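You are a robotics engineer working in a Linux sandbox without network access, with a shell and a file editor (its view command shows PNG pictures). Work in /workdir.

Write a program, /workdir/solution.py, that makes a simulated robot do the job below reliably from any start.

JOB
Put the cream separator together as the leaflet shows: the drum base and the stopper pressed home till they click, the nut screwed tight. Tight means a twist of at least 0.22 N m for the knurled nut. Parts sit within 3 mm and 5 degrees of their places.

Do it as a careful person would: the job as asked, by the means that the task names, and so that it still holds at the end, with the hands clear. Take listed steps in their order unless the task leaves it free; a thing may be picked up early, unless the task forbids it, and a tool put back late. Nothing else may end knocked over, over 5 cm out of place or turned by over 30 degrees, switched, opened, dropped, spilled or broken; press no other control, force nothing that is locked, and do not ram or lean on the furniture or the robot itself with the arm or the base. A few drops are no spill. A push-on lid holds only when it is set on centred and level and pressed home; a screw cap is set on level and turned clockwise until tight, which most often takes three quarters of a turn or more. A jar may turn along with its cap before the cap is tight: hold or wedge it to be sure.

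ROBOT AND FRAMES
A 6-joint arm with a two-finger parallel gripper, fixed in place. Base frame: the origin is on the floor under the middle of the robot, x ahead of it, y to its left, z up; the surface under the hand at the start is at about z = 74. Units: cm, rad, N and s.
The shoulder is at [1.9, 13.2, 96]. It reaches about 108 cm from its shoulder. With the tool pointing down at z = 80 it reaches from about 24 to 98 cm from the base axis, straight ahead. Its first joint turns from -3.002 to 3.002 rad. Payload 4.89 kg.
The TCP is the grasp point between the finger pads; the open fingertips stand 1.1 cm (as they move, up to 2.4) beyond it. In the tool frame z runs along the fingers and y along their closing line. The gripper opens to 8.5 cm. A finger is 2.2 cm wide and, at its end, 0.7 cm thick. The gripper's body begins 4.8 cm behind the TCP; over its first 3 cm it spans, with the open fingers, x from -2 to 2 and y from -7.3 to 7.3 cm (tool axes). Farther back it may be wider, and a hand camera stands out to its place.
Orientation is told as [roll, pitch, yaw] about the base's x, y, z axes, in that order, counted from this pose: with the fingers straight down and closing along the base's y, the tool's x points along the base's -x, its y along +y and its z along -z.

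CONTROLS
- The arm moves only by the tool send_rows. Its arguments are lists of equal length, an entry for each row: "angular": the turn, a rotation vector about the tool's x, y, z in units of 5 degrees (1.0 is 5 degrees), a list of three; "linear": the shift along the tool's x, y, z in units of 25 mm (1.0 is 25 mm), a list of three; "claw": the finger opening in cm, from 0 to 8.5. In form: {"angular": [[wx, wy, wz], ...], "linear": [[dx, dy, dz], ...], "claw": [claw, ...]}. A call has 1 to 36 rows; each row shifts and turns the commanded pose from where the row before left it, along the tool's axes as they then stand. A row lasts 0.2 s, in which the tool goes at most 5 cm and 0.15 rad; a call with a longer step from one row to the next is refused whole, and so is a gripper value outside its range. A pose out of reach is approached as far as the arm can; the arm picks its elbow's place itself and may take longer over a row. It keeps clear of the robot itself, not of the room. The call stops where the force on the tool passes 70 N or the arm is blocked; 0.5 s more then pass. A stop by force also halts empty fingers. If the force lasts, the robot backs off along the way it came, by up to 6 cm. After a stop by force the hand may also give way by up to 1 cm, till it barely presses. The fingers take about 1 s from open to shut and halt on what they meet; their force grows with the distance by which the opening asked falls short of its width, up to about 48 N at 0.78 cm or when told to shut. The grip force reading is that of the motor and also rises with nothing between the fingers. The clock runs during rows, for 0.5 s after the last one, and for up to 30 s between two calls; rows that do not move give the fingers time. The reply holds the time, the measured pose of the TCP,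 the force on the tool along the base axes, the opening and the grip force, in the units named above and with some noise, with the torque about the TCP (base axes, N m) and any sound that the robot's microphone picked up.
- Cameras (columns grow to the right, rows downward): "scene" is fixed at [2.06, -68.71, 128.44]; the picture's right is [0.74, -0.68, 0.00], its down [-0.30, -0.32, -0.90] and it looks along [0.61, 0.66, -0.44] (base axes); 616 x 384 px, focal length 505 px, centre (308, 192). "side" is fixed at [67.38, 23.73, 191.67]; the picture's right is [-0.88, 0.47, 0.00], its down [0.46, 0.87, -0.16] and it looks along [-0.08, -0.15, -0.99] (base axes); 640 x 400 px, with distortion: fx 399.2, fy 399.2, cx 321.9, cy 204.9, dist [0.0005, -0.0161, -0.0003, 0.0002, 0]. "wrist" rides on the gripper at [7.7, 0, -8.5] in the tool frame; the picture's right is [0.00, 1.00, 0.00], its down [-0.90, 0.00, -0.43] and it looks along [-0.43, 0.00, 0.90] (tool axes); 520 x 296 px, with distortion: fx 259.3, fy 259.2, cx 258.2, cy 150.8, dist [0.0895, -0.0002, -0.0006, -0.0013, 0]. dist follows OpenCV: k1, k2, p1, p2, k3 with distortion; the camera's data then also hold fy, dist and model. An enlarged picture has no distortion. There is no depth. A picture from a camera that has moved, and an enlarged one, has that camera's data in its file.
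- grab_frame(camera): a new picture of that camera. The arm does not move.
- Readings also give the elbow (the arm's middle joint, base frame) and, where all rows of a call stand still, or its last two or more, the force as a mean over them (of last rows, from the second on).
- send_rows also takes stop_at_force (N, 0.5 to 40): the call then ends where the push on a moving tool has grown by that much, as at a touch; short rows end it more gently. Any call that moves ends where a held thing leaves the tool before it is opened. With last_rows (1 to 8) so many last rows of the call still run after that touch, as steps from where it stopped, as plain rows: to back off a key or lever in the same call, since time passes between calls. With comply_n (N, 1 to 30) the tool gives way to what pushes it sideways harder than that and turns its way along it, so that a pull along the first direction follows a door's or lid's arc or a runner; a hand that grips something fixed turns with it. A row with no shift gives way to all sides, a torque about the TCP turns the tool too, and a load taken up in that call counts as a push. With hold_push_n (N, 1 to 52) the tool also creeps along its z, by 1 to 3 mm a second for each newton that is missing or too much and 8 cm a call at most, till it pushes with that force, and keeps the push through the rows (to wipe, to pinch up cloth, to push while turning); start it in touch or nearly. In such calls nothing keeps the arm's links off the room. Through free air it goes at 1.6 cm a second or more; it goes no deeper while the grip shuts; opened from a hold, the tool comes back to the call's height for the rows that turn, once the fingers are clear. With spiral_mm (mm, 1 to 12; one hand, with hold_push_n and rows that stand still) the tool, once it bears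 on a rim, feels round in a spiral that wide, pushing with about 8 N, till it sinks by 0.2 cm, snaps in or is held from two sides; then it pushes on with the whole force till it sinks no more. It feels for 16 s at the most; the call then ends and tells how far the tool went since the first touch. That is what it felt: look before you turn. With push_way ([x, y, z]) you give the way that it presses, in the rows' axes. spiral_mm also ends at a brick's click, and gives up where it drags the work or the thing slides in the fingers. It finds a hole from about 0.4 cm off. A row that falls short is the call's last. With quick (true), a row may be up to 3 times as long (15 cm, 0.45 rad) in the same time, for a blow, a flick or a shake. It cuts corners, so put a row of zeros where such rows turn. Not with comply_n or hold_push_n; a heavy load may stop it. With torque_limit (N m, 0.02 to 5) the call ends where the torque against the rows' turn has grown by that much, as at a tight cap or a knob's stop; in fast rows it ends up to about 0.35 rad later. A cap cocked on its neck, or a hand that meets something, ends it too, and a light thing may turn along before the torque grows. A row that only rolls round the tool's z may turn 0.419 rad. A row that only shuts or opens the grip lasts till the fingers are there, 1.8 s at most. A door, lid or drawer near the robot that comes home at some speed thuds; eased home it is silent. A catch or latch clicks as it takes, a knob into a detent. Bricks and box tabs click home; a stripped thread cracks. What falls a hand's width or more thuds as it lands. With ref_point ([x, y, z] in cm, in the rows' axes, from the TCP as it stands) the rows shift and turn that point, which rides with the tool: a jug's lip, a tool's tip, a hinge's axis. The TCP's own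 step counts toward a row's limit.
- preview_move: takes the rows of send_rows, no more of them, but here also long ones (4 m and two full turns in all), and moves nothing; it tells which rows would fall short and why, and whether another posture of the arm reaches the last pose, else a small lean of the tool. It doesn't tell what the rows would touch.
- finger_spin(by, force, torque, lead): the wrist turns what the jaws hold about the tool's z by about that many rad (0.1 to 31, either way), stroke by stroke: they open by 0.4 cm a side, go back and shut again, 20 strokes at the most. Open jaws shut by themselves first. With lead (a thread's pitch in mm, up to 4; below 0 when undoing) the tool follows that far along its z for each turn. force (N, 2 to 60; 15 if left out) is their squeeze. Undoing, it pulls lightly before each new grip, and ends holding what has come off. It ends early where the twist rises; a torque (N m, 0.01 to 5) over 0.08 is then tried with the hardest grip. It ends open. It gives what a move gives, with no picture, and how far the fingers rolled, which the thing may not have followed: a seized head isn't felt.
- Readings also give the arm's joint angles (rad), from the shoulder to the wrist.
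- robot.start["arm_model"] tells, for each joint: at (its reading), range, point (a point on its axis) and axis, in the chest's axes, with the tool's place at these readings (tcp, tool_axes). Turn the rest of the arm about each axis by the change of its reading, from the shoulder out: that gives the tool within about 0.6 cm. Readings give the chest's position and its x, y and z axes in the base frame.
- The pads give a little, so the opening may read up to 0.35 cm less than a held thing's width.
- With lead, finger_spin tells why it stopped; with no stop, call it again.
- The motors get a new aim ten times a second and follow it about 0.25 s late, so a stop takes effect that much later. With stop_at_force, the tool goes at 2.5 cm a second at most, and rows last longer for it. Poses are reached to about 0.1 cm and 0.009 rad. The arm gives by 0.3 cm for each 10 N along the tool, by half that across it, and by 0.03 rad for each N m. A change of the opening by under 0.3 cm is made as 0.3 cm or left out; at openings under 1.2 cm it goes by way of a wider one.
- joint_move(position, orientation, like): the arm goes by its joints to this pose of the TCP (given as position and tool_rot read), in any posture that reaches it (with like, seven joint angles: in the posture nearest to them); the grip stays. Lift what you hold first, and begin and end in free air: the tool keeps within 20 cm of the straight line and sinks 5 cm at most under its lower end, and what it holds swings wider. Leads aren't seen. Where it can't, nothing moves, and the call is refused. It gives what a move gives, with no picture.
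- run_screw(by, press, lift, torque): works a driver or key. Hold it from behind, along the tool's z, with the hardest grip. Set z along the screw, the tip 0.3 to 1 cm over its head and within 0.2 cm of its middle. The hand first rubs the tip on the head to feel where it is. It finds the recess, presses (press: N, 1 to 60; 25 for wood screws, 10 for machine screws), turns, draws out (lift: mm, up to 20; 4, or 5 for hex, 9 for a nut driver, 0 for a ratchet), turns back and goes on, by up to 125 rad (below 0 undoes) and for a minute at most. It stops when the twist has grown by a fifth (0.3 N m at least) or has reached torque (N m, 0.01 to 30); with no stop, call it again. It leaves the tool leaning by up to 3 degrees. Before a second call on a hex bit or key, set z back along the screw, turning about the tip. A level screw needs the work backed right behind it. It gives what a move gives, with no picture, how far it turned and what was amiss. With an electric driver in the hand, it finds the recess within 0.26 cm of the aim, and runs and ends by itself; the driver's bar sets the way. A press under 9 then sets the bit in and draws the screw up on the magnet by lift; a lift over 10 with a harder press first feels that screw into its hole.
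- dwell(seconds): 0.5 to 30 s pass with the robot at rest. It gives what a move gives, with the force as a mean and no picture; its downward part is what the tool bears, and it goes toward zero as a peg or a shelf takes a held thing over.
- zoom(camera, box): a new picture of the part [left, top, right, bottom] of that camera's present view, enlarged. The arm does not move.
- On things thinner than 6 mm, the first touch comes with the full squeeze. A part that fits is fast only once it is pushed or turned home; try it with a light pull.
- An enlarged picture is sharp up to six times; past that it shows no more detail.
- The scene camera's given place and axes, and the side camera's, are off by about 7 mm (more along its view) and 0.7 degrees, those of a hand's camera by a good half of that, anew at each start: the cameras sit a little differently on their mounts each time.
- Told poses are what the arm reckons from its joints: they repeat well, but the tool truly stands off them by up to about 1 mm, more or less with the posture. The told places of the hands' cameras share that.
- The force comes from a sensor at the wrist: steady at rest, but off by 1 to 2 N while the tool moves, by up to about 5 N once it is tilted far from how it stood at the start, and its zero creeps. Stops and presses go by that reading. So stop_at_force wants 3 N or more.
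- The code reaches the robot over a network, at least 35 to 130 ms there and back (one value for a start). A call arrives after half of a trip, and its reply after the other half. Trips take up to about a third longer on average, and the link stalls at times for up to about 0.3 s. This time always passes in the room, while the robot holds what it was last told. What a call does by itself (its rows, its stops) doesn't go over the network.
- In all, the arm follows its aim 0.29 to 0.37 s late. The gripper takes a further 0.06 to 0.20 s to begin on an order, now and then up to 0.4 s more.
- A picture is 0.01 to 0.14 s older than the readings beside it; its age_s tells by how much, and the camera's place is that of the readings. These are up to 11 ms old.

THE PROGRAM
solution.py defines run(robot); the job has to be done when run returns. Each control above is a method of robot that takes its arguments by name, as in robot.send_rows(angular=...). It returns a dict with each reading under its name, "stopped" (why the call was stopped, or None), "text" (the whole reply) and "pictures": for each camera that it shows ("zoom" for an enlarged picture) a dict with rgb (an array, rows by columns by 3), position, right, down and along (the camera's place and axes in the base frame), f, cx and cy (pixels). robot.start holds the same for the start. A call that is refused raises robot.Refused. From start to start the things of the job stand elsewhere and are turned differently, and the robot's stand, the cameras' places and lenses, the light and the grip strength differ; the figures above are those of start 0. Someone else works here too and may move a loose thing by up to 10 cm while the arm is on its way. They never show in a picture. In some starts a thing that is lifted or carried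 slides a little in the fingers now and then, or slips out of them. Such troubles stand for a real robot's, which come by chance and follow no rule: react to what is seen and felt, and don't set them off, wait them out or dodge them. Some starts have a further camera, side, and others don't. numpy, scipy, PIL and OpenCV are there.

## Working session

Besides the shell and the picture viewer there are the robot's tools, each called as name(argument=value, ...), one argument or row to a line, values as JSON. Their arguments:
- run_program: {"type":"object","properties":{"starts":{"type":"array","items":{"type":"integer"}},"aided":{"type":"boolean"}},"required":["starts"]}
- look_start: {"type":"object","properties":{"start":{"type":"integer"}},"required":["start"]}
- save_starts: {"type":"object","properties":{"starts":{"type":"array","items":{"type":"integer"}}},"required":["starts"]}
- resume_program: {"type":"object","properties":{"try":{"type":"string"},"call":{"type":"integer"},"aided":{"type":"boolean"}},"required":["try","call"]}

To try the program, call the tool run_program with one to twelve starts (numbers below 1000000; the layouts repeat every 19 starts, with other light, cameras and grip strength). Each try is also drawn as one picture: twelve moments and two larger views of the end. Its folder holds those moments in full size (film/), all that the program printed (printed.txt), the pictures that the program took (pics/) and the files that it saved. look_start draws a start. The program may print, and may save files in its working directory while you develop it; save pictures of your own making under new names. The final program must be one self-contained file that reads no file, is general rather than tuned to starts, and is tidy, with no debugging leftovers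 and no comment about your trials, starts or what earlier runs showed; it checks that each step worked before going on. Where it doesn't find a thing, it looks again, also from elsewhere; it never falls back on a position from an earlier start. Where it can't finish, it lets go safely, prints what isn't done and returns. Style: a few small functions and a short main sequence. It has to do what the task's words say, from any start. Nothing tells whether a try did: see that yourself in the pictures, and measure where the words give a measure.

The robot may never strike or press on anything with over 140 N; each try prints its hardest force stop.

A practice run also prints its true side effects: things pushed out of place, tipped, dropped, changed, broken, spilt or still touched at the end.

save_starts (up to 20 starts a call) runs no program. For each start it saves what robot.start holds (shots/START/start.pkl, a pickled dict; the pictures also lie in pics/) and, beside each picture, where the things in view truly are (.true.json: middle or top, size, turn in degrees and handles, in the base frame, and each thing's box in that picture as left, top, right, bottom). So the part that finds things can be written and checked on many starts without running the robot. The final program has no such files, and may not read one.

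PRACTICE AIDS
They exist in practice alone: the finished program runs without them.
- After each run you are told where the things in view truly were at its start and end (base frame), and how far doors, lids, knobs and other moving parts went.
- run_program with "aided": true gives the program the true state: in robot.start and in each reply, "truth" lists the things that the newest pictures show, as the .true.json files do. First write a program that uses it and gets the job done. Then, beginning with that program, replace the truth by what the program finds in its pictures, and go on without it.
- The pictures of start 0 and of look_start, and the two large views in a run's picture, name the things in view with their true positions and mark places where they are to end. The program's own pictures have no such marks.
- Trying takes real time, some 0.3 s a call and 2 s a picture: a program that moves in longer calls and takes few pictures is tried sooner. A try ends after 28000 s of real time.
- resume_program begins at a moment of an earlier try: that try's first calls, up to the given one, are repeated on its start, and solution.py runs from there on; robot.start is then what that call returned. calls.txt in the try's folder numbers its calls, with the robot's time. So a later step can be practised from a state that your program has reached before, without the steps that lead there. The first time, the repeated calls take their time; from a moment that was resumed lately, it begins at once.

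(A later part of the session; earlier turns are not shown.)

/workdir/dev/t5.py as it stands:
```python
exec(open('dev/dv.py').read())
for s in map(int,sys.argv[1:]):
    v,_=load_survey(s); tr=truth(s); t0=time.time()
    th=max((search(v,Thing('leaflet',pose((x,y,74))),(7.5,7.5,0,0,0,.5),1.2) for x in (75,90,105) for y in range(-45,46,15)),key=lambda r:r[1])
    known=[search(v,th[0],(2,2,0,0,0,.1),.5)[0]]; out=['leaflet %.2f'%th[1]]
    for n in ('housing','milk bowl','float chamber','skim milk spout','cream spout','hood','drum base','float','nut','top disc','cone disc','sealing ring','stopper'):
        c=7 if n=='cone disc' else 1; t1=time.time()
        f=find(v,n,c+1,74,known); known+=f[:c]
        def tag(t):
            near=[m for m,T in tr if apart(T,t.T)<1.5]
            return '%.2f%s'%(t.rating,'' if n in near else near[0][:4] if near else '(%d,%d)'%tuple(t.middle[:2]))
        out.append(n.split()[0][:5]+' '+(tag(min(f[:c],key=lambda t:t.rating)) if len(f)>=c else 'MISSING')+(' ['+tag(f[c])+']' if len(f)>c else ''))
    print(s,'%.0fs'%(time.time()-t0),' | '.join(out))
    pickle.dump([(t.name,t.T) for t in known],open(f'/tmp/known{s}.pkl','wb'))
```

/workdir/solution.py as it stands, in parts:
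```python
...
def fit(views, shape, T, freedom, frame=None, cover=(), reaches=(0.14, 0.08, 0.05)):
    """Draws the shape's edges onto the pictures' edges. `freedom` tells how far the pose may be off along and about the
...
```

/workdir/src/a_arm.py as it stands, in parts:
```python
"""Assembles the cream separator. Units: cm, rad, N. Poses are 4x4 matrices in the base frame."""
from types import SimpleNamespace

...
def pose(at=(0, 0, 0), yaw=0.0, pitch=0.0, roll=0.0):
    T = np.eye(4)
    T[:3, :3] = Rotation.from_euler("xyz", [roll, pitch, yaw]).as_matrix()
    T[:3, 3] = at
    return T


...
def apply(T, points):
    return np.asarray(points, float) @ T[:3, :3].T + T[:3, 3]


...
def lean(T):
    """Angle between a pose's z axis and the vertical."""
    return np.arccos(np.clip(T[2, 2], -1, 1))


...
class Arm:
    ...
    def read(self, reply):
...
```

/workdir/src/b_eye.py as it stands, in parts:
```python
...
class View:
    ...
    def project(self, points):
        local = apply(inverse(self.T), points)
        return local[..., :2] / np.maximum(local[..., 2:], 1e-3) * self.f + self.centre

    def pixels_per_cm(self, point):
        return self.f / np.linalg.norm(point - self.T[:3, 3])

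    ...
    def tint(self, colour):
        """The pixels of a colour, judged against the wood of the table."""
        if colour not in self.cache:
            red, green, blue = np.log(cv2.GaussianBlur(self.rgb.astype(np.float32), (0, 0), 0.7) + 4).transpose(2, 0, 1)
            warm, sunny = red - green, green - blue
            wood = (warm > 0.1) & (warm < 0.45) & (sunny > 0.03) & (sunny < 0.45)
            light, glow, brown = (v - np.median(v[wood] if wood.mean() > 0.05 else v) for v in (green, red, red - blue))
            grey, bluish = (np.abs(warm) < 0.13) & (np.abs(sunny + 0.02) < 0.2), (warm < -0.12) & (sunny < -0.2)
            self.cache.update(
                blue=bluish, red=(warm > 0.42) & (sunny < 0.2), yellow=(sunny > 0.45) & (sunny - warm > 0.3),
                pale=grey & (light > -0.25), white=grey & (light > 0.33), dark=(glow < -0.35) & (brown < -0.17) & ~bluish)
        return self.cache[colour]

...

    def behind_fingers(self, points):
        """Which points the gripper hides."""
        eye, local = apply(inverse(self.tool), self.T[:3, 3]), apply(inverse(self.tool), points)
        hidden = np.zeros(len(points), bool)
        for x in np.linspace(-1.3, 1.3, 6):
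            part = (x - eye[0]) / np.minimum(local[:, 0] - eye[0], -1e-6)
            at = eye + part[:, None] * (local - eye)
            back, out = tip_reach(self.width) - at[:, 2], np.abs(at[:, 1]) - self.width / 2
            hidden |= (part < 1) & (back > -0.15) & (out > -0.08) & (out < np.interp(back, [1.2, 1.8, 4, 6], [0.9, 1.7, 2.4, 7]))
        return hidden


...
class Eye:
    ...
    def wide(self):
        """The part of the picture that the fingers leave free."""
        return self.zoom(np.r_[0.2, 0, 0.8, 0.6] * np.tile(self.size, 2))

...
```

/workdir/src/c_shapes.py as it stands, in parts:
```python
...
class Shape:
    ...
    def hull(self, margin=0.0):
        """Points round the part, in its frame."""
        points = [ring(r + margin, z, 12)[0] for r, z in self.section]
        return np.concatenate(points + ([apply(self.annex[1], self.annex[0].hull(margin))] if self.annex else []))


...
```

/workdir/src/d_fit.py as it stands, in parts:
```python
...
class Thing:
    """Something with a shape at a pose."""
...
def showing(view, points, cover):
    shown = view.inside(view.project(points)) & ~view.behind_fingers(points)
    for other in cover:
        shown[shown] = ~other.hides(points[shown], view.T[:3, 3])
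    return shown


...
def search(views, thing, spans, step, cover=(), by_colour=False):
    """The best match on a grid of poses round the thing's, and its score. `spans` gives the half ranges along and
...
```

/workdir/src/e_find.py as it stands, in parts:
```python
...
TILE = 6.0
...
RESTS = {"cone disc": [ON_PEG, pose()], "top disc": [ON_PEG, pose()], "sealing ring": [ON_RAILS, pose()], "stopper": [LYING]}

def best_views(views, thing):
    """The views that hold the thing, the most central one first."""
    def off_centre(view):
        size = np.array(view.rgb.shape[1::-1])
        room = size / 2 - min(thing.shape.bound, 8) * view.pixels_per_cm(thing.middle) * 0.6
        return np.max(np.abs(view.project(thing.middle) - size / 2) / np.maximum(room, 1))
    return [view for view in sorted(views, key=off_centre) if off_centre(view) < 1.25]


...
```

```bash
cd /workdir; python3 - <<'E'
p='src/b_eye.py'; s=open(p).read()
s=s.replace("self.cache.update(\n                blue=bluish,","self.cache.update(\n                wood=wood, blue=bluish,")
s=s.replace('''    def behind_fingers(''','''    def share_round(self, colour, points, reach):
        """The share of this colour in a band round the points' outline, `reach` cm wide."""
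        uv = np.int32(self.project(points).clip(-2000, 2000))
        band, outline = np.zeros(self.rgb.shape[:2], np.uint8), cv2.convexHull(uv)
        cv2.polylines(band, [outline], True, 1, int(2 * reach * self.pixels_per_cm(points.mean(0))) + 1)
        cv2.fillPoly(band, [outline], 0)
        return self.tint(colour)[band > 0].sum() / max(band.sum(), 1)

    def behind_fingers(''')
open(p,'w').write(s)
p='src/e_find.py'; s=open(p).read()
a=s.index('def best_views(')
s=s[:a]+'''def best_view(views, thing, cover):
    """The view that shows the thing most centrally, as a list of one or none."""
    def off_centre(view):
        size = np.array(view.rgb.shape[1::-1])
        room = size / 2 - min(thing.shape.bound, 8) * view.pixels_per_cm(thing.middle) * 0.6
        return np.max(np.abs(view.project(thing.middle) - size / 2) / np.maximum(room, 1))
    clear = (view for view in sorted(views, key=off_centre)
             if off_centre(view) < 1.25 and showing(view, apply(thing.T, thing.shape.hull()), cover).mean() > 0.6)
    return list(itertools.islice(clear, 1))


def coloured_area(view, thing, colour):
    """How many square cm of a colour show round the thing."""
    scale = view.pixels_per_cm(thing.middle)
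    low, high = (np.int_(view.project(thing.middle) + side * (thing.shape.bound + TILE / 2) * scale).clip(0) for side in (-1, 1))
    return view.tint(colour)[low[1]:high[1], low[0]:high[0]].sum() / scale ** 2


def overlaps(thing, others):
    return any(np.linalg.norm((thing.middle - other.middle)[:2]) < 0.7 * (thing.shape.radius + other.shape.radius)
               for other in others if other.shape.colour)


def sighting(views, thing, cover):
    """Looks for the thing within half a tile of its pose; returns a rating and the thing."""
    lying, handed = lean(thing.T) > 1, bool(thing.shape.annex)
    seen = best_view(views, thing, [other for other in cover if not other.shape.colour])
    if not seen or coloured_area(seen[0], thing, thing.shape.colour) < 3 or coloured_area(seen[0], thing, "wood") < 25:
        return 0, thing
    thing, score = search(seen, thing, (TILE / 2, TILE / 2, 0, 0, 0, np.pi * lying), 0.3, cover, by_colour=True)
    seen = score > 0.2 and not overlaps(thing, cover) and best_view(views, thing, cover)
    if not seen:
        return 0, thing
    thing = search(seen, thing, (0, 0, 0, 0, 0, np.pi * handed), 0.2, cover)[0]
    thing, score = search(seen, thing, (0.6, 0.6, 0, 0, 0, 0.1 * (lying or handed)), 0.2, cover, by_colour=True)
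    thing, share = fit(seen, thing, (0.5, 0.5, 0.3, 0.005, 0.005, 0.1 * (lying or handed)), cover, (0.3, 0.2, 0.1))
    on_wood = seen[0].share_round("wood", apply(thing.T, thing.shape.hull()), 1.5)
    return (score + share) / 2 * min(on_wood / 0.55, 1), thing


def find(views, name, count, table, known):
    """Up to `count` parts of this name that aren't among the known things."""
    tiles = [pose((x, y, table)) for x in np.arange(27, 112, TILE) for y in np.arange(-69, 70, TILE)]
    rated = [sighting(views, Thing(name, tile @ rest), known) for tile in tiles for rest in RESTS.get(name, [pose()])]
    found = []
    for rating, thing in sorted(rated, key=lambda pair: -pair[0]):
        if rating > 0.3 and len(found) < count and not overlaps(thing, found):
            thing.rating = rating
            found.append(thing)
    return found
'''
open(p,'w').write(s)
p='src/a_arm.py'; s=open(p).read()
s=s.replace('from types import','import itertools\nfrom types import')
open(p,'w').write(s)
E
(python3 dev/t5.py 0 1 2 3 4 > /tmp/o1 2>&1 & python3 dev/t5.py 5 6 8 12 17 > /tmp/o2 2>&1; wait); cat /tmp/o1 /tmp/o2; python3 -m cProfile -s tottime dev/t5.py 0 | head -22
```

```text
0 50s leaflet 0.87 | housi 0.72(53,5) [0.39(73,-27)] | milk 0.86 | float 0.84 | skim 0.69 | cream 0.71 | hood 0.90 [0.49drum] | drum 0.82 [0.38cone] | float 0.74 [0.32(39,10)] | nut 0.91(39,9) | top 0.91 [0.68cone] | cone 0.69 | seali 0.68 | stopp 0.62(68,47) [0.45(31,-6)]
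1 55s leaflet 0.78 | housi 0.70(54,4) [0.35floa] | milk 0.87 | float 0.90 | skim 0.54 | cream 0.65 | hood 0.79 [0.61drum] | drum 0.73 [0.41cone] | float 0.73 [0.35(66,2)] | nut 0.81(66,1) | top 0.86 [0.64cone] | cone 0.71 [0.32seal] | seali 0.65 | stopp 0.57(56,50) [0.43(53,47)]
2 57s leaflet 0.78 | housi 0.73(53,-10) [0.44(65,-47)] | milk 0.90 | float 0.87 | skim 0.69 | cream 0.71 | hood 0.80 [0.56drum] | drum 0.81 [0.38cone] | float 0.72 | nut 0.91(78,-9) | top 0.84 [0.72cone] | cone 0.70 | seali 0.73 | stopp 0.80(41,40) [0.52(35,-10)]
3 68s leaflet 0.87 | housi 0.73(59,-4) [0.40floa] | milk 0.91 | float 0.87 | skim 0.69 | cream 0.71 | hood 0.88 [0.51drum] | drum 0.75 [0.43cone] | float 0.76 [0.32(78,0)] | nut 0.89(78,0) | top 0.90 [0.70cone] | cone 0.82 [0.31(100,59)] | seali 0.70 | stopp 0.68(57,47) [0.39(66,42)]
4 48s leaflet 0.97 | housi 0.71(69,-10) [0.44(76,-48)] | milk 0.85 | float 0.84 | skim 0.61 | cream 0.66 | hood 0.77 [0.47drum] | drum 0.65 [0.35top ] | float 0.73 | nut 0.88(73,19) | top 0.92 [0.71cone] | cone 0.66 | seali 0.61 | stopp 0.52(65,39) [0.36(54,36)]
5 54s leaflet 0.85 | housi 0.72(58,-4) [0.46(75,-44)] | milk 0.88 | float 0.83 | skim 0.71 | cream 0.69 | hood 0.88 [0.58drum] | drum 0.73 [0.41cone] | float 0.66 [0.31(80,-4)] | nut 0.89(81,-5) | top 0.92 [0.71cone] | cone 0.75 [0.34seal] | seali 0.68 | stopp 0.64(64,8) [0.45(65,7)]
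6 52s leaflet 0.85 | housi 0.70(58,0) [0.40(66,-40)] | milk 0.88 | float 0.91 | skim 0.71 | cream 0.70 | hood 0.88 [0.63drum] | drum 0.79 [0.42top ] | float 0.72 [0.37(41,0)] | nut 0.90(41,0) | top 0.94 [0.75cone] | cone 0.79 [0.31(101,66)] | seali 0.67 | stopp 0.67(49,52) [0.44(50,54)]
8 50s leaflet 0.92 | housi 0.74(69,-10) [0.46(88,-22)] | milk 0.89 | float 0.82 | skim 0.57 | cream 0.69 | hood 0.85 [0.49drum] | drum 0.70 [0.37cone] | float 0.74 | nut 0.91(84,-3) | top 0.91 [0.70cone] | cone 0.81 | seali 0.65 | stopp 0.67(73,2) [0.37(78,30)]
12 50s leaflet 0.89 | housi 0.76(68,-10) [0.47(74,-42)] | milk 0.88 | float 0.81 | skim 0.62 | cream 0.71 | hood 0.77 [0.62drum] | drum 0.75 [0.39cone] | float 0.78 | nut 0.85(81,-14) | top 0.93 [0.71cone] | cone 0.71 | seali 0.62 | stopp 0.80(71,15) [0.47(70,17)]
17 50s leaflet 0.94 | housi 0.74(74,-9) [0.46(88,-22)] | milk 0.82 | float 0.82 | skim 0.66 | cream 0.70 | hood 0.80 [0.54drum] | drum 0.75 [0.36cone] | float 0.76 | nut 0.90(83,-4) | top 0.84 [0.73cone] | cone 0.82 | seali 0.67 | stopp 0.73(64,-2) [0.54(66,-1)]
0 72s leaflet 0.87 | housi 0.72(53,5) [0.39(73,-27)] | milk 0.86 | float 0.84 | skim 0.69 | cream 0.71 | hood 0.90 [0.49drum] | drum 0.82 [0.38cone] | float 0.74 [0.32(39,10)] | nut 0.91(39,9) | top 0.91 [0.68cone] | cone 0.69 | seali 0.68 | stopp 0.62(68,47) [0.45(31,-6)]
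         28398130 function calls (28369588 primitive calls) in 73.158 seconds

   Ordered by: internal time

   ncalls  tottime  percall  cumtime  percall filename:lineno(function)
    69970   11.910    0.000   27.816    0.000 c_shapes.py:41(hides)
    80071    4.965    0.000   10.072    0.000 c_shapes.py:28(section_distance)
    16004    4.173    0.000   10.507    0.001 b_eye.py:75(edge_scores)
     2761    3.108    0.001   47.478    0.017 d_fit.py:46(search)
   240213    2.944    0.000    5.107    0.000 c_shapes.py:29(<genexpr>)
   540321    2.921    0.000    2.921    0.000 {method 'reduce' of 'numpy.ufunc' objects}
   187733    2.773    0.000    3.858    0.000 _index_tricks_impl.py:344(__getitem__)
   615108    2.726    0.000    2.851    0.000 a_arm.py:45(apply)
   261259    2.677    0.000    3.261    0.000 _methods.py:98(_clip)
    28645    2.364    0.000    6.232    0.000 b_eye.py:69(pixels)
    85935    2.234    0.000    3.308    0.000 b_eye.py:73(<genexpr>)
    13917    2.050    0.000    3.814    0.000 b_eye.py:109(behind_fingers)
    66154    2.011    0.000    7.316    0.000 c_shapes.py:33(body_distance)
   292326    1.883    0.000    4.035    0.000 _linalg.py:557(inv)
   124538    1.143    0.000    1.730    0.000 function_base.py:26(linspace)
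   300634    1.103    0.000    2.304    0.000 _linalg.py:2623(norm)
```

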